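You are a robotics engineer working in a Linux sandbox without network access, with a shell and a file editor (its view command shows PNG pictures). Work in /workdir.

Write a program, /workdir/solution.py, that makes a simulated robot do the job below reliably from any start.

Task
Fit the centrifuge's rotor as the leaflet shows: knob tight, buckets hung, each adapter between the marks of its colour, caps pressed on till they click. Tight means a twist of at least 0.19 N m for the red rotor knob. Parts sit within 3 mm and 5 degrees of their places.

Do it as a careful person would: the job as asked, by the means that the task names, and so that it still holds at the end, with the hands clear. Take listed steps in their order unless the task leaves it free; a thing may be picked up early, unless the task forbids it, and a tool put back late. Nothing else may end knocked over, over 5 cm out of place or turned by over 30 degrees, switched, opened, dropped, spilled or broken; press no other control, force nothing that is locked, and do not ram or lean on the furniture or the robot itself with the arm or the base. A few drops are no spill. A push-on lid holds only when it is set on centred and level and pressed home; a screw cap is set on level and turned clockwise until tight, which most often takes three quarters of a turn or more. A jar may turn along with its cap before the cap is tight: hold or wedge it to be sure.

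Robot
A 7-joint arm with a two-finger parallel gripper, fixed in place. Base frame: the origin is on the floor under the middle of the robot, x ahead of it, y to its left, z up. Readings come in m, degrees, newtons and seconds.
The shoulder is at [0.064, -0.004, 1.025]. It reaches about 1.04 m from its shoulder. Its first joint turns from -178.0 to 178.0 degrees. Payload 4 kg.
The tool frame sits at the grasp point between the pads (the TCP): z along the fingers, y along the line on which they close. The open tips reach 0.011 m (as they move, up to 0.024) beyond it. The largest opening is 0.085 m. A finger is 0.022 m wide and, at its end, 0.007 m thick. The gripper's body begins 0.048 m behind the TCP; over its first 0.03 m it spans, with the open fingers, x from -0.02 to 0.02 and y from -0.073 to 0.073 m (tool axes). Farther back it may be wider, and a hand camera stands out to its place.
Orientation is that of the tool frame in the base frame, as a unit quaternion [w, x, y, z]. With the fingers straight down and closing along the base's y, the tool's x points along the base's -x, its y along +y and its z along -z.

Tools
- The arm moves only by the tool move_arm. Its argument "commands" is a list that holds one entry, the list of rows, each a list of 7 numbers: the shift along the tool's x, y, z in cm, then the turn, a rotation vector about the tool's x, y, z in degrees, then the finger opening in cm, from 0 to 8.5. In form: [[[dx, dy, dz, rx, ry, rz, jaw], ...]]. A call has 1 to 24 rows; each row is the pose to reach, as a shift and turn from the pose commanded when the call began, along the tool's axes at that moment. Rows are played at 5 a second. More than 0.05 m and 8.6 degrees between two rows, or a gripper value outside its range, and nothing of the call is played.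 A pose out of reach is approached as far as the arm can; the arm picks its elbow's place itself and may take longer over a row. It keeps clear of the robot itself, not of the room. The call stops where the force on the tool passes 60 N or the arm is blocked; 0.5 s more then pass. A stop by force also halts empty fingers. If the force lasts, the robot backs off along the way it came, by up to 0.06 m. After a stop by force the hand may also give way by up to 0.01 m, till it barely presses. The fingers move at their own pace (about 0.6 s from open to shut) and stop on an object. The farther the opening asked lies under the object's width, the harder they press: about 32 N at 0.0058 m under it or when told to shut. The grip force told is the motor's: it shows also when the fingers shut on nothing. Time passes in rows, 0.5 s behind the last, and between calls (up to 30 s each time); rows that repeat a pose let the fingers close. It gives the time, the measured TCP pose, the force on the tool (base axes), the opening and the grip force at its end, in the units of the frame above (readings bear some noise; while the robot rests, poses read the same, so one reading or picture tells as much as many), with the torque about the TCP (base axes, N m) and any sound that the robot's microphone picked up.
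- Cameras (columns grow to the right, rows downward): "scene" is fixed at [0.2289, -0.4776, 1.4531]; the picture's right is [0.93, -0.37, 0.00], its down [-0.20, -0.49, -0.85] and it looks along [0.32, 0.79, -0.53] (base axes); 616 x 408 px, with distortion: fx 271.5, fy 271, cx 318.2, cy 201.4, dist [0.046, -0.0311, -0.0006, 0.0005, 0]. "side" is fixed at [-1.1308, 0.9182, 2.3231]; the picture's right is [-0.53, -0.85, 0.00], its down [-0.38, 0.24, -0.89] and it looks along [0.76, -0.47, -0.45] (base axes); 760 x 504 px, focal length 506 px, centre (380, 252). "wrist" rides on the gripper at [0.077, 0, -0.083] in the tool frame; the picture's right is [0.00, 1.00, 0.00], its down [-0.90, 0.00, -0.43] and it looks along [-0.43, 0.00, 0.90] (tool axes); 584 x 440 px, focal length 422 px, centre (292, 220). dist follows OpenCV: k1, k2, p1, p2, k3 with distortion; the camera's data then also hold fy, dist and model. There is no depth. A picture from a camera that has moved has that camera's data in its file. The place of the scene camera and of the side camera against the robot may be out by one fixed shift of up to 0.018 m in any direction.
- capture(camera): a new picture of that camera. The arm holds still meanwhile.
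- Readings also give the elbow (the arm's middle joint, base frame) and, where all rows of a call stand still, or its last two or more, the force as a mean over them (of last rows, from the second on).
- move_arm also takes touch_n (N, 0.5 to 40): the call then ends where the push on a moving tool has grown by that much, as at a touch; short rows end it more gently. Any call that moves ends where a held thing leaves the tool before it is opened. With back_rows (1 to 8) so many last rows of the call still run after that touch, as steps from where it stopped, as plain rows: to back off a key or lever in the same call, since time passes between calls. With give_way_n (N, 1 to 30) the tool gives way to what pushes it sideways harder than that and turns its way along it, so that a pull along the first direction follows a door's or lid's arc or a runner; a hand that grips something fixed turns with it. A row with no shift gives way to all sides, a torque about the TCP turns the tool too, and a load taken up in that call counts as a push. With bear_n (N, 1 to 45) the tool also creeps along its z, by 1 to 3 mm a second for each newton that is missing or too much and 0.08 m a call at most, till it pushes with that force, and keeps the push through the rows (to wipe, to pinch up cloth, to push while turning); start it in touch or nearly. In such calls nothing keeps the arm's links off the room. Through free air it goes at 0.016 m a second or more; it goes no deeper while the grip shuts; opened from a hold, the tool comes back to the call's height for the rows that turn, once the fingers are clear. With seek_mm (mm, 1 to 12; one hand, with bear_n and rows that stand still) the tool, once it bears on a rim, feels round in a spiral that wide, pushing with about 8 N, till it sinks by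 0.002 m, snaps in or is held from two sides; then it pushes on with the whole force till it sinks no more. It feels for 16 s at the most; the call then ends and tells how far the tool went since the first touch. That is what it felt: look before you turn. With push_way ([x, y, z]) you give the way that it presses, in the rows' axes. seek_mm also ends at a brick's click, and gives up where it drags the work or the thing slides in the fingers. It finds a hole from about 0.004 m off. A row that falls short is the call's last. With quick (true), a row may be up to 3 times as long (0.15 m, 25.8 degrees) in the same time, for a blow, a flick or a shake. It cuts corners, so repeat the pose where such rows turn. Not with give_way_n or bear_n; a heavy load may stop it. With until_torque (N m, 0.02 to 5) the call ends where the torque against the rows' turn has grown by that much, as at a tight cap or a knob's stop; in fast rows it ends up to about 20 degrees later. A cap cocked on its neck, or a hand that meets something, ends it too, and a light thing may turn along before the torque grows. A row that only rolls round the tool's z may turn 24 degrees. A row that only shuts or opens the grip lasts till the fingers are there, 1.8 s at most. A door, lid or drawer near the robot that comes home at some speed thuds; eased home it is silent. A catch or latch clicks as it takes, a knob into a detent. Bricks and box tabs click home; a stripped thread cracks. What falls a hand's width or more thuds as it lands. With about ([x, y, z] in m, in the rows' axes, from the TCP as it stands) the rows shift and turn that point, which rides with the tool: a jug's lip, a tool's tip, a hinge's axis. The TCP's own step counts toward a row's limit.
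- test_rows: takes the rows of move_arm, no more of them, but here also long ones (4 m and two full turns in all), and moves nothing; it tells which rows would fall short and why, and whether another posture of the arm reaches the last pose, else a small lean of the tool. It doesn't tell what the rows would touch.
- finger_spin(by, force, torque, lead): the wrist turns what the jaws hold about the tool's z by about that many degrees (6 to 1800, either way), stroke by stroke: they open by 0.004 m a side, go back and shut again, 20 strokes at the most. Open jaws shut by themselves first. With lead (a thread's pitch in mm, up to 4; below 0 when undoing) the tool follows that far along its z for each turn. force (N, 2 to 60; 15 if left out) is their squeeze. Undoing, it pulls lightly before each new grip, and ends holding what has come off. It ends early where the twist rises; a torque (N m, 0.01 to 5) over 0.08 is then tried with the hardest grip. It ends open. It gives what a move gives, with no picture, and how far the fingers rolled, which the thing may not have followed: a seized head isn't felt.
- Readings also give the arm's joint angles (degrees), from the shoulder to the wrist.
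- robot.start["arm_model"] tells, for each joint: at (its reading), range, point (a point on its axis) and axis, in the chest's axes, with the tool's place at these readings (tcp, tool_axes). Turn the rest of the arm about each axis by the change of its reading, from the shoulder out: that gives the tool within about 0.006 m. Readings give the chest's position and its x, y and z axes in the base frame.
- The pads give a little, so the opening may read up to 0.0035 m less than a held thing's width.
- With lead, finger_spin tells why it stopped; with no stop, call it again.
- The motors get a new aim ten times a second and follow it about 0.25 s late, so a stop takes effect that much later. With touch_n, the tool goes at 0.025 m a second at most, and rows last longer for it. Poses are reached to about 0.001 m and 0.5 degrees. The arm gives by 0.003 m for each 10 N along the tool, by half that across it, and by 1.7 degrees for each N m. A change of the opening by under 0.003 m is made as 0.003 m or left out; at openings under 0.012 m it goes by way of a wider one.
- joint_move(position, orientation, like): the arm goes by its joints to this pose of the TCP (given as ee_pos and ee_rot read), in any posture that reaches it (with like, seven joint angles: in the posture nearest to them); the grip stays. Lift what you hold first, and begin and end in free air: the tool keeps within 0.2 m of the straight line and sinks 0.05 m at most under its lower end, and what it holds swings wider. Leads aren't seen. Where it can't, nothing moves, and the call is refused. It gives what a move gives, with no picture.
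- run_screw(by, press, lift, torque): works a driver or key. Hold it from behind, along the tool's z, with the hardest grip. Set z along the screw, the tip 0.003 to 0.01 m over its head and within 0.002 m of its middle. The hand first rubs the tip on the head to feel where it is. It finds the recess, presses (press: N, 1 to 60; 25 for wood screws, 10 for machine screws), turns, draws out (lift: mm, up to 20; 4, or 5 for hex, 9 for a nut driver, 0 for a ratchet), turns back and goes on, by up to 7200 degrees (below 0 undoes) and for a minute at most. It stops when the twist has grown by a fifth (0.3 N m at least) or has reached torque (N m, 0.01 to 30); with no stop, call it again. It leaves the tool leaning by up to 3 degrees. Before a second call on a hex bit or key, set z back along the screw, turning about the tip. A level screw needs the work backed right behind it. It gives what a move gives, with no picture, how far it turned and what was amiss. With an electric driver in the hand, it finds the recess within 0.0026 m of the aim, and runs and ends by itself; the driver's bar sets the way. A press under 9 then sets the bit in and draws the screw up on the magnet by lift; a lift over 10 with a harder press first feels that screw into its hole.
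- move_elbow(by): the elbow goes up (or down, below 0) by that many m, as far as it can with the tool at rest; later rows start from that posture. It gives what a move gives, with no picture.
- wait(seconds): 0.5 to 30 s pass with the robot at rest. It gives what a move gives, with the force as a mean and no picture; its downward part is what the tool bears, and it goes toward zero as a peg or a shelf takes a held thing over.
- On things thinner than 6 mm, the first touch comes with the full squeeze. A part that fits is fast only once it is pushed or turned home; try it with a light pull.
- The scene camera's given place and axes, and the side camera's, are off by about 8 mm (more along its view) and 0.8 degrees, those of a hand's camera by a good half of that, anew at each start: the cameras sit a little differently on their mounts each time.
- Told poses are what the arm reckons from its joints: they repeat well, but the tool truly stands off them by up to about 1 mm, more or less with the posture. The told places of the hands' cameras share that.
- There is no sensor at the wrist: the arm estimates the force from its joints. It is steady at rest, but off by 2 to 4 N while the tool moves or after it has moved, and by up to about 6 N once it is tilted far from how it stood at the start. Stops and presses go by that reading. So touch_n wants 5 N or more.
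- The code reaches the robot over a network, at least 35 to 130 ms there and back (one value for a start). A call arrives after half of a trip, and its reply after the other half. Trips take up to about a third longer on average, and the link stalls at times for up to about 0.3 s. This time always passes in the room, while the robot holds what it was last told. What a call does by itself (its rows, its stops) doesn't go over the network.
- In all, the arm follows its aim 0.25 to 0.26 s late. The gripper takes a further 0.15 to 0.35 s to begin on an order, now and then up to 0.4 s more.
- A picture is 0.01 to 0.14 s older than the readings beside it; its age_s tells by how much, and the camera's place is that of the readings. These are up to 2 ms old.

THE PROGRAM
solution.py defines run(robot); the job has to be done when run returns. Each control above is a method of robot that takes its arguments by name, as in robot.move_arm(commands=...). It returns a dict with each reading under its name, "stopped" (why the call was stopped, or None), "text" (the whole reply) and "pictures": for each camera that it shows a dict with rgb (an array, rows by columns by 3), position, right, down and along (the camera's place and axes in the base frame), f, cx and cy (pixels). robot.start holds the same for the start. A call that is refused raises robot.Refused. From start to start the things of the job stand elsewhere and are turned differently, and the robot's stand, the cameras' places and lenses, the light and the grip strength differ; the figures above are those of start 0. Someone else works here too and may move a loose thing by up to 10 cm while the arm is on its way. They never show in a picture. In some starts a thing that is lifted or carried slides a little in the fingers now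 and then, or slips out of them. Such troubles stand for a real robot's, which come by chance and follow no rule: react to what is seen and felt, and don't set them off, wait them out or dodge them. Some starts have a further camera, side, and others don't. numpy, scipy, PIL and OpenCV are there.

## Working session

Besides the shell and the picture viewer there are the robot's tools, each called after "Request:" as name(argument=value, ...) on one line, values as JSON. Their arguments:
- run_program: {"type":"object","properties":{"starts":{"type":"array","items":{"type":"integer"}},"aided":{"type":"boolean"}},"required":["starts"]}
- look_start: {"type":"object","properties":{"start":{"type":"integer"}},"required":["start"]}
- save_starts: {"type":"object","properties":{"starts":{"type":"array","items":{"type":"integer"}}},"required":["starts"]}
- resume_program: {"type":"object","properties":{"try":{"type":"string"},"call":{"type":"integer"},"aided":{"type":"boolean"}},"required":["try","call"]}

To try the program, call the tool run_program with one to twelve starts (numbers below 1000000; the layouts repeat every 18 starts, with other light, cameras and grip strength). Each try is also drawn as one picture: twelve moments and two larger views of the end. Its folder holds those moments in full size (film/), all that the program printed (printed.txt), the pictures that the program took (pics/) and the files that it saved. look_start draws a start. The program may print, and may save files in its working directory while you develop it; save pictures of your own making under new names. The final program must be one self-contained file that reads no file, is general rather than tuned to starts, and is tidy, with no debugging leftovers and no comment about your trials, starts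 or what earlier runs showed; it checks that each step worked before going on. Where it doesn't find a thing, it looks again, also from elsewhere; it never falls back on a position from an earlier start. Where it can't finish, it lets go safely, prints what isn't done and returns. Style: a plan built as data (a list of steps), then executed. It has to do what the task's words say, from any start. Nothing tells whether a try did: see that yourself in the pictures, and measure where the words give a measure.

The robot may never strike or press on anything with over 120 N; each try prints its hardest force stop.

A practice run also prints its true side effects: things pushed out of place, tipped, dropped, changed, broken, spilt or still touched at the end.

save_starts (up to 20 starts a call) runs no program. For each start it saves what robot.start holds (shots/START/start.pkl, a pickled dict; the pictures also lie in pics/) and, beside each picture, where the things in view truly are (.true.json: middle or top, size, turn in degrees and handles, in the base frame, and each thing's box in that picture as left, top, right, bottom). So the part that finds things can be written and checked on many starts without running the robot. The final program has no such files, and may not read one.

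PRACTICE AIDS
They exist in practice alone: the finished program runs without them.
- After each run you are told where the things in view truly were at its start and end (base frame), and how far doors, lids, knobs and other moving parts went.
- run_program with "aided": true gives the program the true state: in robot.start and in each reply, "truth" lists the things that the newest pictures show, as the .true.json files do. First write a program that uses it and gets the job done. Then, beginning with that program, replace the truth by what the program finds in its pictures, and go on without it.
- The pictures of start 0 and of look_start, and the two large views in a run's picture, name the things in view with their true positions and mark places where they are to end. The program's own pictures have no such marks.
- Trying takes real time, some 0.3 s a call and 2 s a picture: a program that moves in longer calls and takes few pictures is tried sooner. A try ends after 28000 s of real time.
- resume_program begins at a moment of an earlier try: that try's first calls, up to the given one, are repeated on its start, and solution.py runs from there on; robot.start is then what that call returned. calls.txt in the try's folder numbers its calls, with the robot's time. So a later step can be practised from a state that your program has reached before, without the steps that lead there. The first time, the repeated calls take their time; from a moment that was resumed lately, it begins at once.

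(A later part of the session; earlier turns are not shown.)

```bash
cd /workdir && cat src/30_vision.py src/40_centrifuge.py
```

```text
# ---------------------------------------------------------------- pictures and edge fitting

# colour: (weights of red, green and blue that bring it out, hue in degrees, hue tolerance, least saturation)
COLOURS = {
    "red": ((1.0, -0.7, -0.3), 352, 16, 0.45),
    "yellow": ((0.5, 0.5, -1.0), 53, 18, 0.42),
    "green": ((-0.8, 1.0, -0.2), 146, 20, 0.38),
    "blue": ((-1.0, 0.0, 1.0), 217, 16, 0.62),
}


@dataclass
class Edge:
    """Points of an edge and its direction at each; `shade` is stronger on the left of it."""
    points: np.ndarray
    along: np.ndarray
    shade: str
    faintest: float = 2.5       # the least step in the shade that counts as this edge


def told_pose(picture):
    axes = np.c_[picture["right"], picture["down"], picture["along"]]
    return pose_of(picture["position"], Rotation.from_matrix(axes).as_matrix())


class View:
    """One picture of the wrist camera, which is told to sit at `bracket` on the tool and is off that by `mount`."""

    def __init__(self, picture, opening, bracket, mount):
        self.rgb = cv2.GaussianBlur(np.asarray(picture["rgb"], np.float32), (0, 0), 0.7)
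        self.told = told_pose(picture)
        self.camera, self.tool = self.told @ mount, self.told @ inv(bracket)
        self.focal = picture["f"]
        self.centre = np.array([picture["cx"], picture["cy"]]) - 0.5
        light = self.rgb.mean(axis=2)
        self.shades = {"light": light, "dark": -light, "either": light}
        for colour, (weights, *_) in COLOURS.items():
            self.shades[colour] = self.rgb @ np.float32(weights)
        self.free, self.gap = np.zeros(self.rgb.shape[:2], np.uint8), None
        self.free[4:-4, 4:-4] = 1
        for box in finger_boxes(opening):
            self.cover(carry(self.tool, box_corners(*box)))

    def among(self, gap):
        """A copy that knows what hides what; `gap` gives the distance of points from the things around."""
        other = copy(self)
        other.free, other.gap = self.free.copy(), gap
        return other

    @property
    def eye(self):
        return self.camera[:3, 3]

    def project(self, points):
        local = within(self.camera, points)
        return local[..., :2] / np.maximum(local[..., 2:], 0.01) * self.focal + self.centre

    def on_level(self, pixels, height):
        """Where the rays through these pixels meet a level plane."""
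        flat = (np.asarray(pixels) - self.centre) / self.focal
        rays = np.concatenate([flat, np.ones_like(flat[..., :1])], axis=-1) @ self.camera[:3, :3].T
        return self.eye + rays * (height - self.eye[2]) / np.minimum(rays[..., 2:], -0.05)

    def cover(self, points, margin=2):
        """Leave out the part of the picture that a convex body hides."""
        hull = cv2.convexHull(np.round(self.project(points)).astype(np.int32))
        cv2.fillConvexPoly(self.free, hull, 0)
        cv2.polylines(self.free, [hull], True, 0, 2 * margin)

    def shows(self, points):
        shown = sample(self.free, self.project(points), cv2.INTER_NEAREST) > 0
        if self.gap and points.ndim == 2:
            shown &= in_sight(points, self.eye, self.gap)
        return shown

    def mask(self, colour):
        _, hue, tolerance, saturation = COLOURS[colour]
        h, s, v = cv2.split(cv2.cvtColor(self.rgb, cv2.COLOR_RGB2HSV))
        return ((abs(wrapped(h - hue)) < tolerance) & (s > saturation) & (s * v > 12)).astype(np.uint8)


def in_sight(points, eye, gap):
    """Which points have nothing between them and the eye."""
    rays = (eye - points) / norm(eye - points, axis=1, keepdims=True)
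    lengths = np.geomspace(0.032, norm(eye - points[0]) + 0.03, 48) - 0.03
    return gap(points + rays * lengths[:, None, None]).min(axis=0) > 0


def sample(image, pixels, method=cv2.INTER_LINEAR):
    grid = np.float32(pixels).reshape(-1, pixels.shape[-2], 2)
    return cv2.remap(image, grid, None, method).reshape(pixels.shape[:-1])


def match_edges(view, pose, edges, reach):
    """Seek the edges of a body at `pose` within `reach` pixels.

    For each edge point in view this gives the point, the pixels that it moves across its edge
    per metre along the base axes, and how far off the edge was seen (NaN if it was not).
    """
    steps = np.arange(-reach - 0.75, reach + 0.8, 0.25)
    rows = [np.zeros((0, 7))]
    for edge in edges:
        points = carry(pose, edge.points)
        shown = view.shows(points) if len(points) else []
        if not np.any(shown):
            continue
        points, along = points[shown], edge.along[shown] @ pose[:3, :3].T
        pixels = view.project(points)
        motion = (view.project(points[:, None] + 1e-5 * np.eye(3)) - pixels[:, None]) / 1e-5
        across = np.einsum("ni,nij->nj", along, motion)[:, ::-1] * [-1, 1]
        across /= norm(across, axis=1, keepdims=True) + 1e-12
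        profile = sample(view.shades[edge.shade], pixels[:, None] + across[:, None] * steps[:, None])
        drop = profile[:, :-4] - profile[:, 4:]
        if edge.shade == "either":
            drop = abs(drop)
        each, best = np.arange(len(points)), drop[:, 1:-1].argmax(axis=1) + 1
        before, peak, after = (drop[each, best + k] for k in (-1, 0, 1))
        offset = steps[best + 2] + 0.125 * (before - after) / np.minimum(before - 2 * peak + after, -1e-6)
        offset[(peak < edge.faintest) | (peak < before) | (peak < after)] = np.nan
        rows.append(np.c_[points, np.einsum("nij,nj->ni", motion, across), offset])
    rows = np.vstack(rows)
    return rows[:, :3], rows[:, 3:6], rows[:, 6]


def sensitivity(pose, points, gain):
    """Pixels of edge motion for each of the six ways of nudging `pose`."""
    return np.c_[gain @ pose[:3, :3], np.cross(points - pose[:3, 3], gain) @ pose[:3, :3]]


def robust_step(jacobian, offsets, so_far, spread, scale):
    """Least squares step that ignores stray edges and keeps the unknowns within about `spread`."""
    seen = np.isfinite(offsets)
    jacobian, offsets = jacobian[seen] * spread, offsets[seen]
    step, weights = np.zeros(len(spread)), np.ones(len(offsets))
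    for _ in range(6):
        weighted = jacobian.T * weights
        step = np.linalg.solve(weighted @ jacobian + np.eye(len(spread)), weighted @ offsets - so_far / spread)
        weights = 1 / (1 + ((offsets - jacobian @ step) / scale) ** 2)
    return step * spread


def leeway(millimetres, degrees):
    """How far a pose may be off, along and about its own three axes."""
    return np.r_[np.broadcast_to(millimetres, 3) / 1000, np.radians(np.broadcast_to(degrees, 3))] + 1e-7


def agreement(views, outline, pose):
    """The share of a body's edges that the views show where `pose` puts them."""
    shares = []
    for view in views:
        edges = outline(view, pose)
        offsets = match_edges(view, pose, edges, 2)[2]
        shares.append((np.sum(abs(offsets) < 1), max(len(offsets), 0.45 * sum(len(e.points) for e in edges))))
    return np.divide(*np.sum(shares, axis=0))


def evidence(views, outline, pose):
    """By how many the edge points that speak for a pose outnumber those that speak against it."""
    offsets = np.concatenate([match_edges(view, pose, outline(view, pose), 2)[2] for view in views])
    return np.sum(2 / (1 + np.nan_to_num(offsets, nan=3) ** 2) - 1)


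def fit_pose(views, outline, guess, spread, pivot=None, reaches=(6, 4, 2, 1.5)):
    """Fit the edges given by `outline(view, pose)` to the views; gives the pose and its agreement.

    `spread` is the leeway along and about the axes of `pivot`, by default the body's own frame.
    """
    pivot = guess if pivot is None else pivot
    total, pose = np.zeros(6), guess
    for reach in reaches:
        matches = [match_edges(view, pose, outline(view, pose), reach) for view in views]
        points, gain, offsets = (np.concatenate(column) for column in zip(*matches))
        total += robust_step(sensitivity(nudged(pivot, total), points, gain), offsets, total, spread, reach / 4)
        pose = nudged(pivot, total) @ inv(pivot) @ guess
    return pose, agreement(views, outline, pose)


def fit_mount(views, outline, guess):
    """From views of one fixed body, find how the camera truly sits on the hand, and the body's pose."""
    spread = np.concatenate([leeway(5, 0.6), leeway(20, (0, 0, 5))] + [leeway(0.3, 0.04)] * len(views))
    total = np.zeros(len(spread))
    for reach in (28, 20, 14, 10, 20, 14, 10, 7, 4, 2.5, 1.5, 1.5):
        pose, blocks, offsets = nudged(guess, total[6:12]), [], []
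        for index, view in enumerate(views):
            own = slice(12 + 6 * index, 18 + 6 * index)
            view.camera = nudged(view.told, total[:6] + total[own])
            points, gain, offset = match_edges(view, pose, outline(view, pose), reach)
            block = np.zeros((len(points), len(spread)))
            block[:, :6] = block[:, own] = -sensitivity(view.camera, points, gain)
            block[:, 6:12] = sensitivity(pose, points, gain)
            blocks.append(block)
            offsets.append(offset)
        total += robust_step(np.vstack(blocks), np.concatenate(offsets), total, spread, reach / 4)
    return nudged(np.eye(4), total[:6]), nudged(guess, total[6:12])


def plan_view(view, image, middle, half, cell):
    """The image redrawn from above on the level of `middle`; also where it is valid, and each cell's place."""
    ticks = np.arange(-half, half + cell / 2, cell)
    places = middle + np.stack([*np.meshgrid(ticks, ticks), np.zeros((len(ticks),) * 2)], axis=-1)
    pixels = view.project(places)
    return sample(image, pixels), np.float32(sample(view.free, pixels, cv2.INTER_NEAREST)), places


def stencil_mean(image, valid, stencil):
    """Mean of the image over a stencil laid around each cell; NaN where most of the stencil is out of view."""
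    total, count = (cv2.filter2D(layer, -1, np.float32(stencil / stencil.sum()), borderType=cv2.BORDER_CONSTANT)
                    for layer in (image * valid, valid))
    return np.where(count > 0.5, total / np.maximum(count, 0.5), np.nan)


def ring_mean(image, valid, inner, outer):
    ticks = np.arange(-int(outer), int(outer) + 1)
    radius = np.hypot(*np.meshgrid(ticks, ticks))
    return stencil_mean(image, valid, (radius >= inner) & (radius <= outer))


def peaks(score, places, least, apart, most):
    """The places of the highest scores, no two of them nearer than `apart`."""
    score = np.nan_to_num(score, nan=-np.inf)
    for _ in range(most):
        best = np.unravel_index(score.argmax(), score.shape)
        if score[best] < least:
            return
        yield places[best]
        score[norm(places - places[best], axis=-1) < apart] = -np.inf


# ---------------------------------------------------------------- the centrifuge
# Its frame lies on the bench under the spindle, with x towards the lid's hinge.

HOUSING_HALF, HOUSING_TOP = 0.135, 0.150
BOWL_RADIUS, BOWL_FLOOR = 0.120, 0.035
CONE_RADIUS, SHOULDER, KEY_TOP, STUD_TOP = 0.032, 0.092, 0.1045, 0.134
LID_OPEN, LID_LOW = 115, 10
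LID_BOX = ((-0.020, -0.137, 0.0), (0.005, 0.137, 0.275))
HANDLE_BAR, HANDLE_HALVES = np.array([-0.010, 0.0, 0.300]), np.array([0.008, 0.05, 0.010])
LEAFLET_LENGTH, LEAFLET_HALF, LEAFLET_SLOPE, EASEL_DEPTH = 0.297, 0.21, 60, 0.195
BENCH_HEIGHTS = np.arange(0.62, 0.87, 0.02)


def lid_pose(degrees):
    """The frame of the lid when it is open this far, with z from the hinge to the handle."""
    return shift(0.137, 0, 0.169) @ turn("y", degrees - 90)


def centrifuge_gap(points, lid):
    """Distance of points, given in its frame, from the centrifuge, its two anchors and its lid."""
    mirrored = np.stack([points[..., 0], abs(points[..., 1]), points[..., 2]], axis=-1)
    block = box_gap(points, (-HOUSING_HALF, -HOUSING_HALF, -1), (HOUSING_HALF, HOUSING_HALF, HOUSING_TOP))
    on_lid = within(lid_pose(lid), points)
    return np.min([np.maximum(block, -cylinder_gap(points, BOWL_RADIUS, BOWL_FLOOR, 1)),
                   cylinder_gap(points, CONE_RADIUS, 0, 0.05), cylinder_gap(points, 0.02, 0, SHOULDER),
                   box_gap(mirrored, (0.084, 0, -1), (0.118, 0.167, 0.03)),
                   box_gap(on_lid, *LID_BOX), box_gap(on_lid - HANDLE_BAR, -HANDLE_HALVES, HANDLE_HALVES)], axis=0)


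def leaflet_gap(points):
    """Distance of points, given in its frame, from the leaflet on its easel."""
    return np.maximum(box_gap(points, (0, -LEAFLET_HALF, -1), (EASEL_DEPTH, LEAFLET_HALF, 0.9 * LEAFLET_LENGTH)),
                      within(turn("y", -LEAFLET_SLOPE), points)[..., 2]) - 0.003


def housing_outline(view, pose):
    """The foot of the cone and those top edges of the housing that stand against the bench."""
    points, along = rectangle(UP * (HOUSING_TOP - 0.0022), HOUSING_HALF, HOUSING_HALF, 16)
    outward = np.cross(along, UP)
    keep = (outward @ within(pose, view.eye) < HOUSING_HALF - 0.01) & (outward[:, 0] < 0.5)
    return [Edge(*circle(CONE_RADIUS, BOWL_FLOOR), "dark"), Edge(points[keep], along[keep], "light")]


def spindle_outline(view, pose):
    """The housing together with the spindle's key and the tip of its stud."""
    return housing_outline(view, pose) + [Edge(*rectangle(UP * KEY_TOP, 0.006, 0.009), "light"),
                                          Edge(*circle(0.003, STUD_TOP, 16), "light")]


def find_centrifuge(views):
    """Find the black cone in its bowl, the white square around it and the side with the blue lid."""
    rim = rectangle(UP * HOUSING_TOP, HOUSING_HALF - 0.008, HOUSING_HALF - 0.008, 12)[0]
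    around = rectangle(UP * HOUSING_TOP, HOUSING_HALF + 0.008, HOUSING_HALF + 0.008, 12)[0]
    best, best_share = None, 0.55
    for view in views:
        light, level = view.shades["light"], BENCH_HEIGHTS.mean() + BOWL_FLOOR
        flat, valid, places = plan_view(view, light, view.on_level(view.centre, level), 0.2, 0.004)
        darkness = 1 - ring_mean(flat, valid, 0, 8) / (ring_mean(flat, valid, 10, 16) + 1)

        def contrast(pose):
            inside, outside = (sample(light, view.project(carry(pose, ring))) for ring in (rim, around))
            return np.sum(np.minimum(inside - outside, 60) * view.shows(carry(pose, around)))

        for place in peaks(darkness, places, 0.35, 0.06, 3):
            guesses = [pose_of(view.on_level(view.project(place), bench + BOWL_FLOOR) - UP * BOWL_FLOOR)
                       @ turn("z", yaw) for bench in BENCH_HEIGHTS for yaw in range(0, 90, 3)]
            guess = max(guesses, key=contrast)
            guess = max((guess @ turn("z", yaw) for yaw in (0, 90, 180, 270)), key=lambda g: lid_blue(views, g))
            pose, share = fit_pose([view], housing_outline, guess, leeway(20, (0, 0, 5)), reaches=(10, 7, 4, 2))
            pose, share = fit_pose([view], housing_outline, pose, leeway(5, 1))
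            if share > best_share:
                best, best_share = pose_of(pose[:3, 3]) @ turn("z", heading(pose[:3, 0])), share
    return best


def lid_blue(views, pose):
    """How much of the place where the lid would stand looks blue."""
    points = carry(pose @ lid_pose(LID_OPEN), list(product([-0.02], np.linspace(-0.1, 0.1, 9), (0.02, 0.04, 0.06))))
    count = 0
    for view in views:
        blue, light = (sample(view.shades[shade], view.project(points)) for shade in ("blue", "light"))
        count += np.sum((blue > 0.4 * light) & view.shows(points))
    return count


def leaflet_border(margin):
    """Points round the leaflet and the way along them; its frame lies in the middle of its lower edge."""
    face = shift(z=0.003) @ turn("y", -LEAFLET_SLOPE) @ shift(LEAFLET_LENGTH / 2)
    points, along = rectangle(np.zeros(3), LEAFLET_LENGTH / 2 + margin, LEAFLET_HALF + margin, 14, 0.95)
    return carry(face, points), along @ face[:3, :3].T


def find_leaflet(view, centrifuge):
    """The pose of the white sheet that stands behind the parts, or None."""
    paper, rings = view.rgb.min(axis=2), np.array([leaflet_border(margin)[0] for margin in (-0.008, 0.006)])
    places = carry(centrifuge, list(product(np.arange(0.1, 0.45, 0.006), np.arange(0.15, 0.6, 0.008), [0])))
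    best, best_score = None, 2.5
    for yaw in range(-40, 41, 2):
        axes = (centrifuge @ turn("z", yaw))[:3, :3]
        points = (rings @ axes.T)[:, None] + places[:, None]
        inside, outside = sample(paper, view.project(points))
        scores = np.sum(np.clip(inside / (outside + 5) - 1, -0.3, 0.3) * view.shows(points).all(axis=0), axis=1)
        if scores.max() > best_score:
            best, best_score = pose_of(places[scores.argmax()], axes), scores.max()
    LOG("   leaflet", best_score)
    if best is None:
        return None
    return fit_pose([view], lambda *_: [Edge(*leaflet_border(0), "light")], best, leeway((8, 8, 0), (0, 0, 2)))[0]
```

```bash
cd /workdir && cat src/50_parts.py src/60_scene.py
```

```text
# ---------------------------------------------------------------- the parts
# A part's frame lies in the middle of its foot, with z along its axis.

@dataclass(frozen=True)
class Shape:
    colour: str
    profile: tuple      # (radius, height) of the circles that bound it
    mouth: tuple        # (radius, height) of its opening
    tips_at: float      # the height down to which the finger tips take it

    @property
    def radius(self):
        return max(radius for radius, _ in self.profile)

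    @property
    def height(self):
        return self.profile[-1][1]


ADAPTER_PROFILE = ((0.0169, 0.0), (0.0184, 0.0015), (0.0184, 0.086))
SHAPES = {
    "rotor": Shape(None, ((0.018, 0.0), (0.018, 0.030)), (0.0046, 0.030), 0.018),
    "knob": Shape("red", ((0.008, 0.0), (0.0159, 0.007), (0.0159, 0.020)), (0.00415, 0.020), 0.004),
    "bucket": Shape(None, ((0.020, 0.0), (0.022, 0.002), (0.022, 0.076)), (0.0192, 0.0742), 0.061),
    "blue adapter": Shape("blue", ADAPTER_PROFILE, (0.0145, 0.0855), 0.074),
    "yellow adapter": Shape("yellow", ADAPTER_PROFILE, (0.0085, 0.0855), 0.074),
    "cap": Shape("green", ((0.0254, 0.0), (0.0255, 0.024), (0.0235, 0.026)), (0.0225, 0.0), 0.004),
}
FLANGE_RADIUS, FLANGE_TOP = 0.025, 0.069
PIN_RADIUS, PIN_HEIGHT, PIN_END = 0.003, 0.052, 0.031
ARM_INNER, ARM_OUTER, ARM_END, ARM_TOP = 0.0235, 0.0315, 0.075, 0.016
NOTCH_RADIUS, NOTCH_FLOOR = 0.062, 0.007
MARK_MIDDLE, MARK_HALVES = (0.0435, 0.0275), (0.00955, 0.00355)
LEAST_AGREEMENT = {"rotor": 0.7, "knob": 0.72, "bucket": 0.5, "blue adapter": 0.7, "yellow adapter": 0.7, "cap": 0.6}
SEAT_COLOURS = ("yellow", "blue", "yellow", "blue")


def silhouette(view, pose, profile, shade, count=64):
    """The outer contour of a convex round body as this view shows it."""
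    points = np.vstack([circle(radius, height, 60)[0] for radius, height in profile])
    pixels = view.project(carry(pose, points))
    hull = cv2.convexHull(np.float32(pixels), clockwise=True, returnPoints=False).ravel()
    hull = np.r_[hull, hull[0]]
    length = np.r_[0, np.cumsum(norm(np.diff(pixels[hull], axis=0), axis=1))]
    here, ahead = (np.stack([np.interp((np.arange(count) + lead) / count * length[-1], length, column)
                             for column in points[hull].T], axis=1) for lead in (0, 0.1))
    return Edge(here, (ahead - here) / (norm(ahead - here, axis=1, keepdims=True) + 1e-12), shade)


def mark_poses():
    """Colour and pose, in the rotor's frame, of the eight marks."""
    return [(colour, turn("z", 90 * seat) @ shift(MARK_MIDDLE[0], side * MARK_MIDDLE[1], ARM_TOP))
            for seat, colour in enumerate(SEAT_COLOURS) for side in (1, -1)]


@lru_cache
def rotor_edges():
    points, along = rectangle(np.zeros(3), *MARK_HALVES, 4)
    edges = [Edge(*circle(*SHAPES["rotor"].mouth, 24), "dark")]
    for shade in ("yellow", "blue"):
        marks = [mark for colour, mark in mark_poses() if colour == shade]
        edges.append(Edge(np.vstack([carry(mark, points) for mark in marks]),
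                          np.vstack([along @ mark[:3, :3].T for mark in marks]), shade))
    return edges


def behind(points, eye, radius, height):
    """Which points are hidden from the eye by a disc on the z axis."""
    share = (height - points[..., 2:]) / (eye[2] - points[..., 2:] + 1e-12)
    return (share[..., 0] > 0) & (norm((points + (eye - points) * share)[..., :2], axis=-1) < radius)


def bucket_outline(view, pose):
    """The mouth, the contour and the flange of a bucket, as far as they stand out from where the view is taken."""
    shape, eye = SHAPES["bucket"], within(pose, view.eye)
    ray = eye - UP * shape.mouth[1]
    close, steepness = norm(ray) < 0.14, ray[2] / norm(ray)
    edges = [Edge(*circle(*shape.mouth, 64), "dark")] if steepness > (0.1 if close else 0.4) else []
    if steepness > 0.88 and not close:
        return edges + [Edge(*circle(FLANGE_RADIUS, FLANGE_TOP - 0.001), "light")]
    contour = silhouette(view, pose, shape.profile, "either", 40)
    if steepness > 0.88:
        plain = ~behind(contour.points, eye, FLANGE_RADIUS + 0.002, FLANGE_TOP)
        contour.points, contour.along = contour.points[plain], contour.along[plain]
    elif steepness < 0.4 if close else abs(pose[2, 2]) < 0.5:
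        points, along = circle(FLANGE_RADIUS, FLANGE_TOP - 0.0025 * (steepness < 0), 96)
        facing = points[:, :2] @ eye[:2] > 0.4 * FLANGE_RADIUS * norm(eye[:2])
        edges.append(Edge(points[facing], along[facing], "either", 9))
    return edges + [contour]


def outline_of(kind):
    """The function that lists the edges which a part of this kind shows."""
    shape = SHAPES[kind]

    def coloured_outline(view, pose):
        edges = [silhouette(view, pose, shape.profile, shape.colour)]
        side = 1 if shape.mouth[1] > 0 else -1
        ray = within(pose, view.eye) - UP * shape.mouth[1]
        if side * ray[2] > 0.4 * norm(ray):
            points, along = circle(*shape.mouth, 24)
            edges.append(Edge(points, -side * along, shape.colour))
        return edges

    return {"rotor": lambda *_: rotor_edges(), "bucket": bucket_outline}.get(kind, coloured_outline)


@dataclass(eq=False)
class Part:
    kind: str
    pose: np.ndarray
    sure: bool = True       # false until a part that has turned up somewhere new was looked at closely

    @property
    def middle(self):
        return carry(self.pose, UP * SHAPES[self.kind].height / 2)

    @property
    def skin(self):
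        return carry(self.pose, skin_of(self.kind))

    def gap(self, points):
        """Distance of points from this part."""
        shape, local = SHAPES[self.kind], within(self.pose, points)
        gaps = [cylinder_gap(local, shape.radius, 0, shape.height)]
        if self.kind == "rotor":
            folded = np.concatenate([np.sort(abs(local[..., :2])), local[..., 2:]], axis=-1)
            gaps += [box_gap(folded, (ARM_INNER, -1, 0), (ARM_OUTER, ARM_END, ARM_TOP)),
                     box_gap(folded, (-1, -1, 0), (ARM_OUTER, ARM_OUTER, ARM_TOP))]
        elif self.kind == "bucket":
            gaps += [cylinder_gap(local, FLANGE_RADIUS, FLANGE_TOP - 0.0025, FLANGE_TOP),
                     cylinder_gap((local - UP * PIN_HEIGHT)[..., [0, 2, 1]], PIN_RADIUS, -PIN_END, PIN_END)]
        return np.min(gaps, axis=0)


@lru_cache
def skin_of(kind):
    """Points spread over a part's surface."""
    shape = SHAPES[kind]
    points = [circle(shape.radius, height, 20)[0] for height in np.linspace(0, shape.height, 6)]
    if kind == "rotor":
        arm = box_skin((-ARM_END, ARM_INNER, 0), (ARM_END, ARM_OUTER, ARM_TOP), 0.016)
        points += [carry(turn("z", 90 * seat), arm) for seat in range(4)]
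    elif kind == "bucket":
        points += [circle(FLANGE_RADIUS, FLANGE_TOP, 20)[0], [(0, y, PIN_HEIGHT) for y in (PIN_END, -PIN_END)]]
    return np.vstack(points)


def resting(kind, stance):
    """The part's pose over the point of a level surface that lies under its middle."""
    lean = {"upright": 0, "lying": 87.5 if kind == "bucket" else 90, "inverted": 180}[stance]
    pose = turn("y", lean) @ shift(z=-SHAPES[kind].height / 2)
    return raised(pose, -carry(pose, skin_of(kind))[:, 2].min())


def settle(views, kind, guess):
    """Fit a part that rests on a level surface; gives its pose and the agreement."""
    middle = Part(kind, guess).middle
    can_turn = kind == "rotor" or abs(guess[2, 2]) < 0.9
    pose, share = fit_pose(views, outline_of(kind), guess, leeway((4, 4, 0.8), (0, 0, 6 * can_turn)), pose_of(middle))
    pose = raised(pose, (guess - pose)[2, 3])
    if kind == "bucket" and not can_turn:
        turned, contrast = pin_direction(views, pose)
        return (turned, share) if contrast > 0.33 else (pose, share - 0.15)
    return pose, share


def propped_fits(views, part):
    """Fits of a part that may lean on something, to views from two sides."""
    outline, fits = outline_of(part.kind), []
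    for lean, yaw in product((25, 60, 90, 120, 155), range(0, 360, 45)):
        middle = pose_of(part.middle) @ turn("z", yaw) @ turn("y", lean) @ turn("z", heading(part.pose[:3, 0]) - yaw)
        guess = middle @ shift(z=-SHAPES[part.kind].height / 2)
        fits.append(fit_pose(views, outline, guess, leeway(10, 15), middle, (16, 12, 8, 5, 3, 2, 1.5)))
    return fits


def pin_direction(views, pose):
    """Turn a bucket's pose about its axis onto its bright pins; also gives how clearly they show."""
    yaws = np.arange(0.0, 360.0, 1.0)
    strips = [[(x, y, PIN_HEIGHT) for x in xs for y in (0.024, 0.026, 0.028, 0.030)]
              for xs in ((-0.002, 0, 0.002), (-0.006, -0.005, -0.004), (0.004, 0.005, 0.006))]
    local = np.einsum("aij,snj->sani", Rotation.from_euler("z", yaws[:, None], degrees=True).as_matrix(), strips)
    total, count = np.zeros(len(yaws)), np.zeros(len(yaws))
    for view in views:
        eye, points = within(pose, view.eye), carry(pose, local)
        shown = view.shows(points)
        for radius, height in ((FLANGE_RADIUS, FLANGE_TOP - 0.002), SHAPES["bucket"].profile[-1]):
            shown &= ~behind(local, eye, radius + 0.001, height)
        pin, left, right = sample(view.shades["light"], view.project(points))
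        total += np.sum((np.tanh((pin - left) / 25) + np.tanh((pin - right) / 25)) / 2 * shown.all(axis=0), axis=1)
        count += np.sum(shown.all(axis=0), axis=1)
    score = total.reshape(2, -1).sum(axis=0) / (count.reshape(2, -1).sum(axis=0) + 3)
    near = score.argmax() + np.arange(-10, 11)
    weights = np.maximum(score[near % 180] - 0.6 * score.max(), 1e-9)
    return pose @ turn("z", wrapped(np.average(near, weights=weights), 180)), score.max()


def colour_guesses(view, kind, level):
    """Poses in which a coloured part on this level would best fill the largest patch of its colour."""
    shape = SHAPES[kind]
    mask = view.mask(shape.colour) & view.free
    scale = view.focal / (view.eye[2] - level)
    stances = [resting(kind, "upright"), resting(kind, "inverted")]
    stances += [turn("z", yaw) @ resting(kind, "lying") for yaw in range(0, 360, 10)]
    _, labels, stats, _ = cv2.connectedComponentsWithStats(mask)
    area = stats[labels, cv2.CC_STAT_AREA] / (scale ** 2 * 2 * shape.radius * shape.height)
    mask[(area < 0.2) | (area > 12)] = 0
    signed = np.float32(view.free) * (2.0 * np.float32(mask) - 1)
    thickness = cv2.distanceTransform(cv2.morphologyEx(mask, cv2.MORPH_CLOSE, np.ones((9, 9))), cv2.DIST_L2, 5)
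    half = int(scale * (shape.height + 2 * shape.radius))
    for _ in range(6):
        _, thickest, _, seed = cv2.minMaxLoc(thickness)
        if thickest < 0.005 * scale:
            return
        around = cv2.getRectSubPix(signed, (2 * half + 1,) * 2, seed)
        guesses = []
        for stance in stances:
            middle = Part(kind, stance).middle
            pose = pose_of(view.on_level(seed, level + middle[2]) - middle) @ stance
            hull = cv2.convexHull(np.int32(np.round(view.project(Part(kind, pose).skin) - seed + half)))
            stencil = cv2.fillConvexPoly(np.zeros_like(around), hull, 1.0)
            _, overlap, _, best = cv2.minMaxLoc(cv2.filter2D(around, -1, stencil, borderType=cv2.BORDER_CONSTANT))
            place = view.on_level(np.add(seed, best) - half, level + middle[2]) - middle
            guesses.append((overlap, pose_of(place) @ stance))
        guesses = guesses[:2] + sorted(guesses[2:], key=lambda guess: -guess[0])[:3]
        yield [pose for _, pose in guesses]
        filled = view.project(Part(kind, max(guesses, key=lambda guess: guess[0])[1]).skin)
        cv2.fillConvexPoly(thickness, cv2.convexHull(np.int32(filled)), 0)
        cv2.circle(thickness, seed, int(thickest) + 2, 0, -1)


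def rotor_guesses(view, level):
    """Poses in which the rotor's marks would fall on patches of their colours."""
    masks = {colour: view.mask(colour) & view.free for colour in ("yellow", "blue")}
    scale = view.focal / (view.eye[2] - level)
    guesses = []
    for colour, mask in masks.items():
        for contour in cv2.findContours(mask, cv2.RETR_EXTERNAL, cv2.CHAIN_APPROX_NONE)[0]:
            if not 30e-6 < cv2.contourArea(contour) / scale ** 2 < 250e-6:
                continue
            patch = view.on_level(contour[:, 0], level + ARM_TOP)
            yaw = heading(np.linalg.svd(patch - patch.mean(axis=0))[2][0])
            guesses += [pose_of(patch.mean(axis=0)) @ turn("z", yaw + off) @ inv(mark)
                        for own, mark in mark_poses()[:4] if own == colour for off in (0, 180, -5, 5, 175, 185)]

    def hits(pose):
        return sum(sample(masks[colour], view.project((pose @ mark)[None, :3, 3]))[0] for colour, mark in mark_poses())

    yield [pose for pose in sorted(guesses, key=hits)[-3:] if hits(pose) >= 4]


def bucket_guesses(view, level):
    """Places where a standing bucket's bright ring shows, then those where a lying one's bright side does."""
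    top, rest = SHAPES["bucket"].mouth[1], resting("bucket", "lying")
    reach, white = min(0.3, view.eye[2] - level - top), view.rgb.min(axis=2)
    light, valid, places = plan_view(view, white, view.on_level(view.centre, level + top), reach, 0.001)
    ring, inside, outside = (ring_mean(light, valid, *radii) for radii in ((19.5, 22), (15, 18), (28, 32)))
    for place in peaks(1 - np.maximum(inside, outside) / (ring + 10), places, 0.25, 0.04, 6):
        yield [pose_of(place - UP * top)]
    light, valid, places = plan_view(view, white, view.on_level(view.centre, level + FLANGE_RADIUS), reach, 0.002)
    millimetres, yaws, scores = np.arange(-52, 53, 2), range(0, 180, 10), []
    for yaw in yaws:
        spots = (millimetres + 1j * millimetres[:, None]) * np.exp(-1j * np.radians(yaw))
        beyond = np.maximum(abs(spots.real) - 38, abs(spots.imag) - 21)
        inside = stencil_mean(light, valid, abs(beyond + 6) < 4)
        outside = [stencil_mean(light, valid, (abs(beyond - 5) < 4) & (side * spots.imag > 0)) for side in (1, -1)]
        scores.append(np.nan_to_num(1 - np.maximum(*outside) / (inside + 1)))
    for place in peaks(np.max(scores, axis=0) * (view.gap(places) > 0.015), places, 0.2, 0.05, 5):
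        yaw = yaws[np.array(scores)[:, np.all(places == place, axis=-1)].argmax()]
        yield [pose_of(place - UP * FLANGE_RADIUS) @ turn("z", yaw + flip) @ rest for flip in (0, 180)]


def find_parts(view, kind, level):
    """Parts of one kind that rest on this level, in plain view."""
    if SHAPES[kind].colour:
        groups = colour_guesses(view, kind, level)
    else:
        groups = (rotor_guesses if kind == "rotor" else bucket_guesses)(view, level)
    for guesses in groups:
        fits = [settle([view], kind, guess) for guess in guesses]
        if fits:
            pose, share = max(fits, key=lambda fit: evidence([view], outline_of(kind), fit[0]) + 3 * fit[0][2, 2])
            yield Part(kind, pose, sure=False), share


# ---------------------------------------------------------------- what stands where

ROOMY, TIGHT = 0.012, 0.002
BENCH_FRONT = 0.2           # how far the bench reaches in front of the spindle


class Scene:
    """The centrifuge, the leaflet, the parts fitted so far and the loose parts."""

    def __init__(self, centrifuge, kinds):
        self.centrifuge, self.bench = centrifuge, centrifuge[2, 3]
        self.lid, self.leaflet = LID_OPEN, None
        self.wanted = Counter(kinds)
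        self.loose, self.fitted = [], {}
        self.clear_spots = []       # places of the bench where parts can be put down
        self.phantoms = []          # places where something only looked like a part
        self.lenience = 0.0         # how much poorer a likeness is worth a closer look

    def missing(self):
        return self.wanted - Counter(part.kind for part in self.loose)

    def edgewards(self, part):
        """How much nearer than the spindle a part is to the bench's front edge."""
        return max(0.0, -within(self.centrifuge, part.middle)[0])

    def gap(self, points, ignore=None):
        """Room around points. Room towards the bench and the fitted parts, which are well known, counts more."""
        gaps = [centrifuge_gap(within(self.centrifuge, points), self.lid), 5 * (points[..., 2] - self.bench - 0.001)]
        if self.leaflet is not None:
            gaps.append(leaflet_gap(within(self.leaflet, points)))
        low, high = points.reshape(-1, 3).min(axis=0), points.reshape(-1, 3).max(axis=0)
        for parts, worth in ((self.loose, 1), (self.fitted.values(), 4)):
            gaps += [worth * part.gap(points) for part in parts
                     if part is not ignore and box_gap(part.middle, low, high) < 0.1]
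        return np.min(gaps, axis=0)

    def sight(self, view, part=None):
        """The view, knowing what may hide this part."""
        return view.among(lambda points: self.gap(points, part))

    def notice(self, view):
        """Bring the loose parts up to date with a picture: confirm, strike off, then search for the rest."""
        seen, hidden = [], []
        for part in self.loose:
            sight = self.sight(view, part)
            shown = sight.shows(part.skin).mean()
            pose, share = settle([sight], part.kind, part.pose) if shown > 0.5 else (None, 0)
            if share > LEAST_AGREEMENT[part.kind] - 0.1:
                part.pose = pose if shown > 0.7 else part.pose
                seen.append(part)
            elif shown < 0.7:
                hidden.append(part)
        self.loose = seen
        for kind in self.missing() if view.eye[2] > self.bench + 0.15 and view.camera[2, 2] < -0.7 else ():
            sight = self.sight(view)
            for part in seen:
                if part.kind == kind:
                    sight.cover(part.skin)
            for part, share in sorted(find_parts(sight, kind, self.bench), key=lambda find: -find[1]):
                if (share > LEAST_AGREEMENT[kind] - self.lenience and sight.shows(part.skin).mean() > 0.7
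                        and self.edgewards(part) < BENCH_FRONT
                        and all(norm((part.middle - phantom)[:2]) > 0.025 for phantom in self.phantoms)):
                    self.loose.append(part)
        self.loose += [part for part in hidden if self.missing()[part.kind]
                       and all(norm(part.middle - other.middle) > 0.03 for other in self.loose)]
```

```bash
cd /workdir && cat src/70_planner.py
```

```text
# ---------------------------------------------------------------- choosing grasps and routes

LINK_RADIUS = 0.048
PAD_DEPTH = 0.008           # from the finger tips back to where the pads meet a part's axis
RELEASE = 0.008             # how much the fingers open to let go
CARRY_HEIGHT = HOUSING_TOP + 0.022
HANDY_REACH = 0.56
LONGEST_SWING = 140
LEANS = range(-40, 41, 10)
ALL_LEANS = (-2, 2, *range(-180, 180, 5))


@dataclass
class Grasp:
    part: Part
    tool: np.ndarray        # the tool's pose as it grips
    top: np.ndarray         # the pose from which it comes, and to which it lifts
    opening: float          # the opening on the way down
    merit: float

    def lifted(self, height):
        return between(self.tool, self.top, height / (self.top - self.tool)[2, 3])

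    def way(self):
        return [between(self.tool, self.top, share) for share in np.linspace(0, 1, 13)]


@dataclass
class Goal:
    pose: np.ndarray        # where the part is to end
    way_in: float           # how far above that it starts to engage
    slack: float = 0.0      # how far above that it may be let go
    merit: float = 0.0
    seat: int = None


def can_grip(up):
    """Given the vertical in the tool's axes: do the fingers point down and close level, with the camera held up?"""
    return (up[..., 2] < -0.45) & (abs(up[..., 1]) < 0.1) & (up[..., 0] > -0.66)


def grip_width(kind):
    return 2 * (FLANGE_RADIUS if kind == "bucket" else SHAPES[kind].radius)


def grip_on(kind, yaw, lean):
    """The tool's pose in a part's frame when it grips across the part, leaning about the closing line."""
    shape, slant = SHAPES[kind], np.radians(lean)
    height = shape.tips_at + 0.011 * abs(np.sin(slant)) + PAD_DEPTH * abs(np.cos(slant))
    if abs(lean) > 90 and kind != "bucket":
        height = shape.height - height
    return (turn("z", yaw) @ shift(z=height) @ turn("y", lean + 180)
            @ shift(z=PAD_DEPTH - tip_reach(grip_width(kind))))


class Planner:
    def __init__(self, kinematics, scene):
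        self.kinematics, self.scene = kinematics, scene
        self.refused = []

    def supposing(self, **changes):
        """A planner for the scene as it would be after these changes."""
        other = copy(self)
        other.scene = copy(self.scene)
        vars(other.scene).update(changes)
        return other

    def room(self, tools, points, ignore=None):
        """For each tool pose, the least room around points that ride with the tool."""
        tools = np.asarray(tools)
        return self.scene.gap(points @ tools[:, :3, :3].transpose(0, 2, 1) + tools[:, None, :3, 3], ignore).min(axis=1)

    def reaches(self, tool):
        if any(distance(tool, other) < 0.03 and angle(tool, other) < 15 for other in self.refused):
            return False
        joints = self.kinematics.posture(tool)
        return joints is not None and self.scene.gap(self.kinematics.links(joints)).min() > LINK_RADIUS + ROOMY

    def twist(self, tool):
        """How far the hand is rolled from having its camera on the side away from the robot."""
        return abs(wrapped(heading(tool[:3, 1]) + 90 - self.kinematics.bearing(tool[:3, 3])))

    def merit(self, tool, room):
        return 1000 * min(room, ROOMY) - 0.12 * (180 - tilt(tool)) - (self.twist(tool) / 70) ** 2

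    def hover(self, pose):
        """How far above this pose a part is carried."""
        return self.scene.bench + CARRY_HEIGHT - pose[2, 3]

    def approaches(self, part, tools, openings):
        """Those of the tool poses at a part to which the hand can come from above the housing, best first."""
        tools = [tool for tool in tools if self.kinematics.stretch(tool) < FULL_STRETCH]
        choices = [(self.merit(tool, room) - 4 * rank, tool, opening)
                   for rank, opening in enumerate(openings) if tools
                   for tool, room in zip(tools, self.room(tools, hand_skin(opening), part)) if room > TIGHT]
        rise = max(0.04, self.scene.bench + CARRY_HEIGHT - part.skin[:, 2].min())
        for merit, tool, opening in sorted(choices, key=lambda choice: -choice[0]):
            for away in (UP, tool[:3, 2] / tool[2, 2]) if self.reaches(tool) else ():
                grasp = Grasp(part, tool, self.kinematics.eased(shift(*rise * away) @ tool), opening, merit)
                way = grasp.way()
                rooms = self.room(way, hand_skin(opening), part)
                if rooms.min() > min(rooms[0], ROOMY) - 0.001 and self.reaches(way[6]) and self.reaches(way[-1]):
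                    yield grasp

    def grasps(self, part, goals, leans):
        """The grasps that can reach a part, lift it freely and hold it as one of the goals asks, best first."""
        ups = np.array([goal.pose[2, :3] for goal in goals])
        grips = [grip_on(part.kind, yaw, lean) for yaw in range(0, 360, 10) for lean in leans]
        tools = [part.pose @ grip for grip in grips
                 if can_grip((part.pose @ grip)[2, :3]) and can_grip(ups @ grip[:3, :3]).any()]
        openings = [grip_width(part.kind) + spare for spare in (0.016, 0.008)]
        for grasp in self.approaches(part, tools, openings):
            if (part.gap(carry(grasp.tool, hand_skin(grasp.opening))).min() > 0.001
                    and self.room(grasp.way()[2:], within(grasp.tool, part.skin), part).min() > -0.001):
                yield grasp

    def best_goal(self, kind, in_hand, goals, ignore=None, least=TIGHT):
        """Of the places that would do for a held part, the handiest one that has room, or None."""
        to_tool, hand = inv(in_hand), hand_skin(grip_width(kind) + RELEASE)
        choices = [(goal, raised(goal.pose, goal.slack) @ to_tool) for goal in goals]
        choices = [(goal, tool) for goal, tool in choices if can_grip(tool[2, :3])]
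        if not choices:
            return None
        rooms = self.room([tool for _, tool in choices], hand, ignore)
        merits = [self.merit(tool, room) + goal.merit for (goal, tool), room in zip(choices, rooms)]
        for index in np.argsort(merits)[::-1]:
            goal, tool = choices[index]
            way = [raised(tool, height) for height in np.linspace(0, self.hover(goal.pose), 5)]
            if (rooms[index] > least and self.reaches(way[0]) and self.reaches(way[-1])
                    and self.room(way, hand, ignore).min() > least):
                return goal
        return None

    def bench_places(self, part, stance):
        """Poses in which a part can be put on a roomy spot of the bench near it, and be taken from its top again."""
        spots, rest = np.array(self.scene.clear_spots), resting(part.kind, stance)
        rooms = np.min([self.scene.gap(spots + height * UP, part) for height in (0.02, 0.2)], axis=0)
        merits = (200 * np.minimum(rooms, 0.1) - 12 * norm(spots - part.middle, axis=1)
                  - 50 * abs(within(self.scene.centrifuge, spots)[:, 0]))
        needed = 0.01 + norm(Part(part.kind, rest).skin[:, :2], axis=1).max()
        goals, hand = [], hand_skin(grip_width(part.kind) + 2 * RELEASE)
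        for rank, spot in enumerate(peaks(np.where(rooms > needed, merits, np.nan), spots, -100, 0.04, 4)):
            for yaw in range(0, 360, 20):
                pose = pose_of(spot) @ turn("z", yaw) @ rest
                if stance != "lying":
                    goals.append(Goal(pose, 0.005, merit=-rank))
                    continue
                next_tool = pose @ grip_on(part.kind, 180, 55)
                handy = self.reaches(next_tool) and self.room([next_tool], hand, part)[0] > 2 * TIGHT
                if handy or tilt(part.pose) > 135:
                    goals += [Goal(pose @ turn("z", roll), 0.005, merit=10 * handy - rank)
                              for roll in range(0, 360, 10)]
        return goals

    def regrip(self, part):
        """The best grasp for standing a part on a roomy spot, or else for laying it down there handily; or None."""
        for stance in ("upright", "lying") if tilt(part.pose) > 20 else ("upright",):
            if (goals := self.bench_places(part, stance)) and (grasp := self.transfer(part, goals, ALL_LEANS)):
                return grasp
        return None

    def transfer(self, part, goals, leans=LEANS):
        """The best grasp that can take a part to one of the goals, or None."""
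        tried = []
        for grasp in self.grasps(part, goals, leans):
            if any(grasp.tool is tool for tool in tried):
                continue
            if self.best_goal(part.kind, inv(grasp.tool) @ part.pose, goals, part):
                return grasp
            tried.append(grasp.tool)
            if len(tried) > 30:
                break
        return None

    def inward(self, grasp):
        """The height and the shift by which a gripped part comes in from the bench's edge before it is lifted."""
        ahead = self.scene.centrifuge[:3, 0]
        short = min(0.14, self.scene.edgewards(grasp.part))
        points = np.vstack([hand_skin(grip_width(grasp.part.kind)), within(grasp.tool, grasp.part.skin)])
        for length, height, swerve in product(np.arange(short, 0.035, -0.03), (0.012, 0.04), (0, 20, -20, 40, -40)):
            slide = shift(*length * turn("z", swerve)[:3, :3] @ ahead)
            corners = [grasp.lifted(height), slide @ grasp.lifted(height), slide @ grasp.top]
            way = [between(a, b, share) for a, b in zip(corners, corners[1:]) for share in np.linspace(0, 1, 10)]
            if self.room(way, points, grasp.part).min() > 0.005 and all(map(self.reaches, corners)):
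                return height, slide
        return 0.006, np.eye(4)

    def drag(self, part):
        """How the shut fingers can come down on a low part, and the motion that draws it into the open; or None."""
        top, tools = np.r_[part.middle[:2], part.skin[:, 2].max()], []
        for side, lean, yaw in product(range(0, 360, 10), (0, 15, 30, 40, 50), range(0, 360, 15)):
            axes = (turn("z", side) @ turn("y", 180 + lean) @ turn("z", yaw))[:3, :3]
            corner = np.r_[-np.sign(axes[2, :2].round(3)) * (0.011, 0.007), tip_reach(0)]
            tools.append(pose_of(top - axes @ corner, axes))
        touches, pulls = list(islice(self.approaches(part, tools, [0.0]), 30)), circle(0.05, 0, 24)[0]
        openness = self.room([shift(*pull) for pull in pulls], np.linspace(top, top + 0.4 * UP, 20), part)
        openness -= 0.25 * abs(norm((top + pulls - self.kinematics.shoulder)[:, :2], axis=1) - HANDY_REACH)
        skin = part.skin + 0.003 * UP
        pulls = [pull for pull in pulls[np.argsort(-openness)]
                 if self.room([shift(*share * pull) for share in (0.3, 0.6, 1)], skin, part).min() > 0]
        for pull, touch, swivel in product(pulls[:6], touches, (0, 12, -12)):
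            slide = shift(*top + pull) @ turn("z", swivel) @ shift(*-top)
            drawn = [between(touch.tool, slide @ touch.tool, 0.5)] + [slide @ tool for tool in touch.way()]
            if (self.kinematics.stretch(drawn[1]) < EASY_STRETCH and all(map(self.reaches, drawn[1::6]))
                    and self.room(drawn, hand_skin(0.0), part).min() > 2 * TIGHT):
                return touch, slide
        return None

    def route(self, start, end, points):
        """Postures by which the arm gets from one posture to another with room for the points, or None."""
        def room(joints):
            tool = self.kinematics.forward(joints)[0]
            return min(self.room([tool], points)[0], self.scene.gap(self.kinematics.links(joints)).min() - LINK_RADIUS)

        def free(a, b):
            return all(room(joints) > needed
                       for joints in np.linspace(a, b, int(abs((b - a) * [3, 3, 3, 3, 2, 2, 1]).max() / 4) + 3))

        def detours(joints):
            folded = np.r_[joints[0], 5, 0, 85, 0, 90, joints[6]]
            stops = [joints + share * (folded - joints) + swing * np.eye(7)[0]
                     for share, swing in product((0, 0.15, 0.3, 0.6, 1), (0, 8, -8))]
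            return [stop for stop in stops if free(joints, stop)]

        needed = min(ROOMY, room(start), room(end)) - 0.002
        ways = [[start, end]]
        if not free(start, end):
            ways = [[start, *stops, end] for stops in product(detours(start), detours(end))]
        for way in sorted(ways, key=lambda way: norm(np.diff(way, axis=0), axis=1).sum()):
            if len(way) == 2 or free(way[1], way[2]):
                swings = [np.linspace(a, b, int(np.ceil(abs(b - a).max() / LONGEST_SWING)) + 1)[1:]
                          for a, b in zip(way, way[1:])]
                return list(np.vstack(swings)) or [end]
        return None
```

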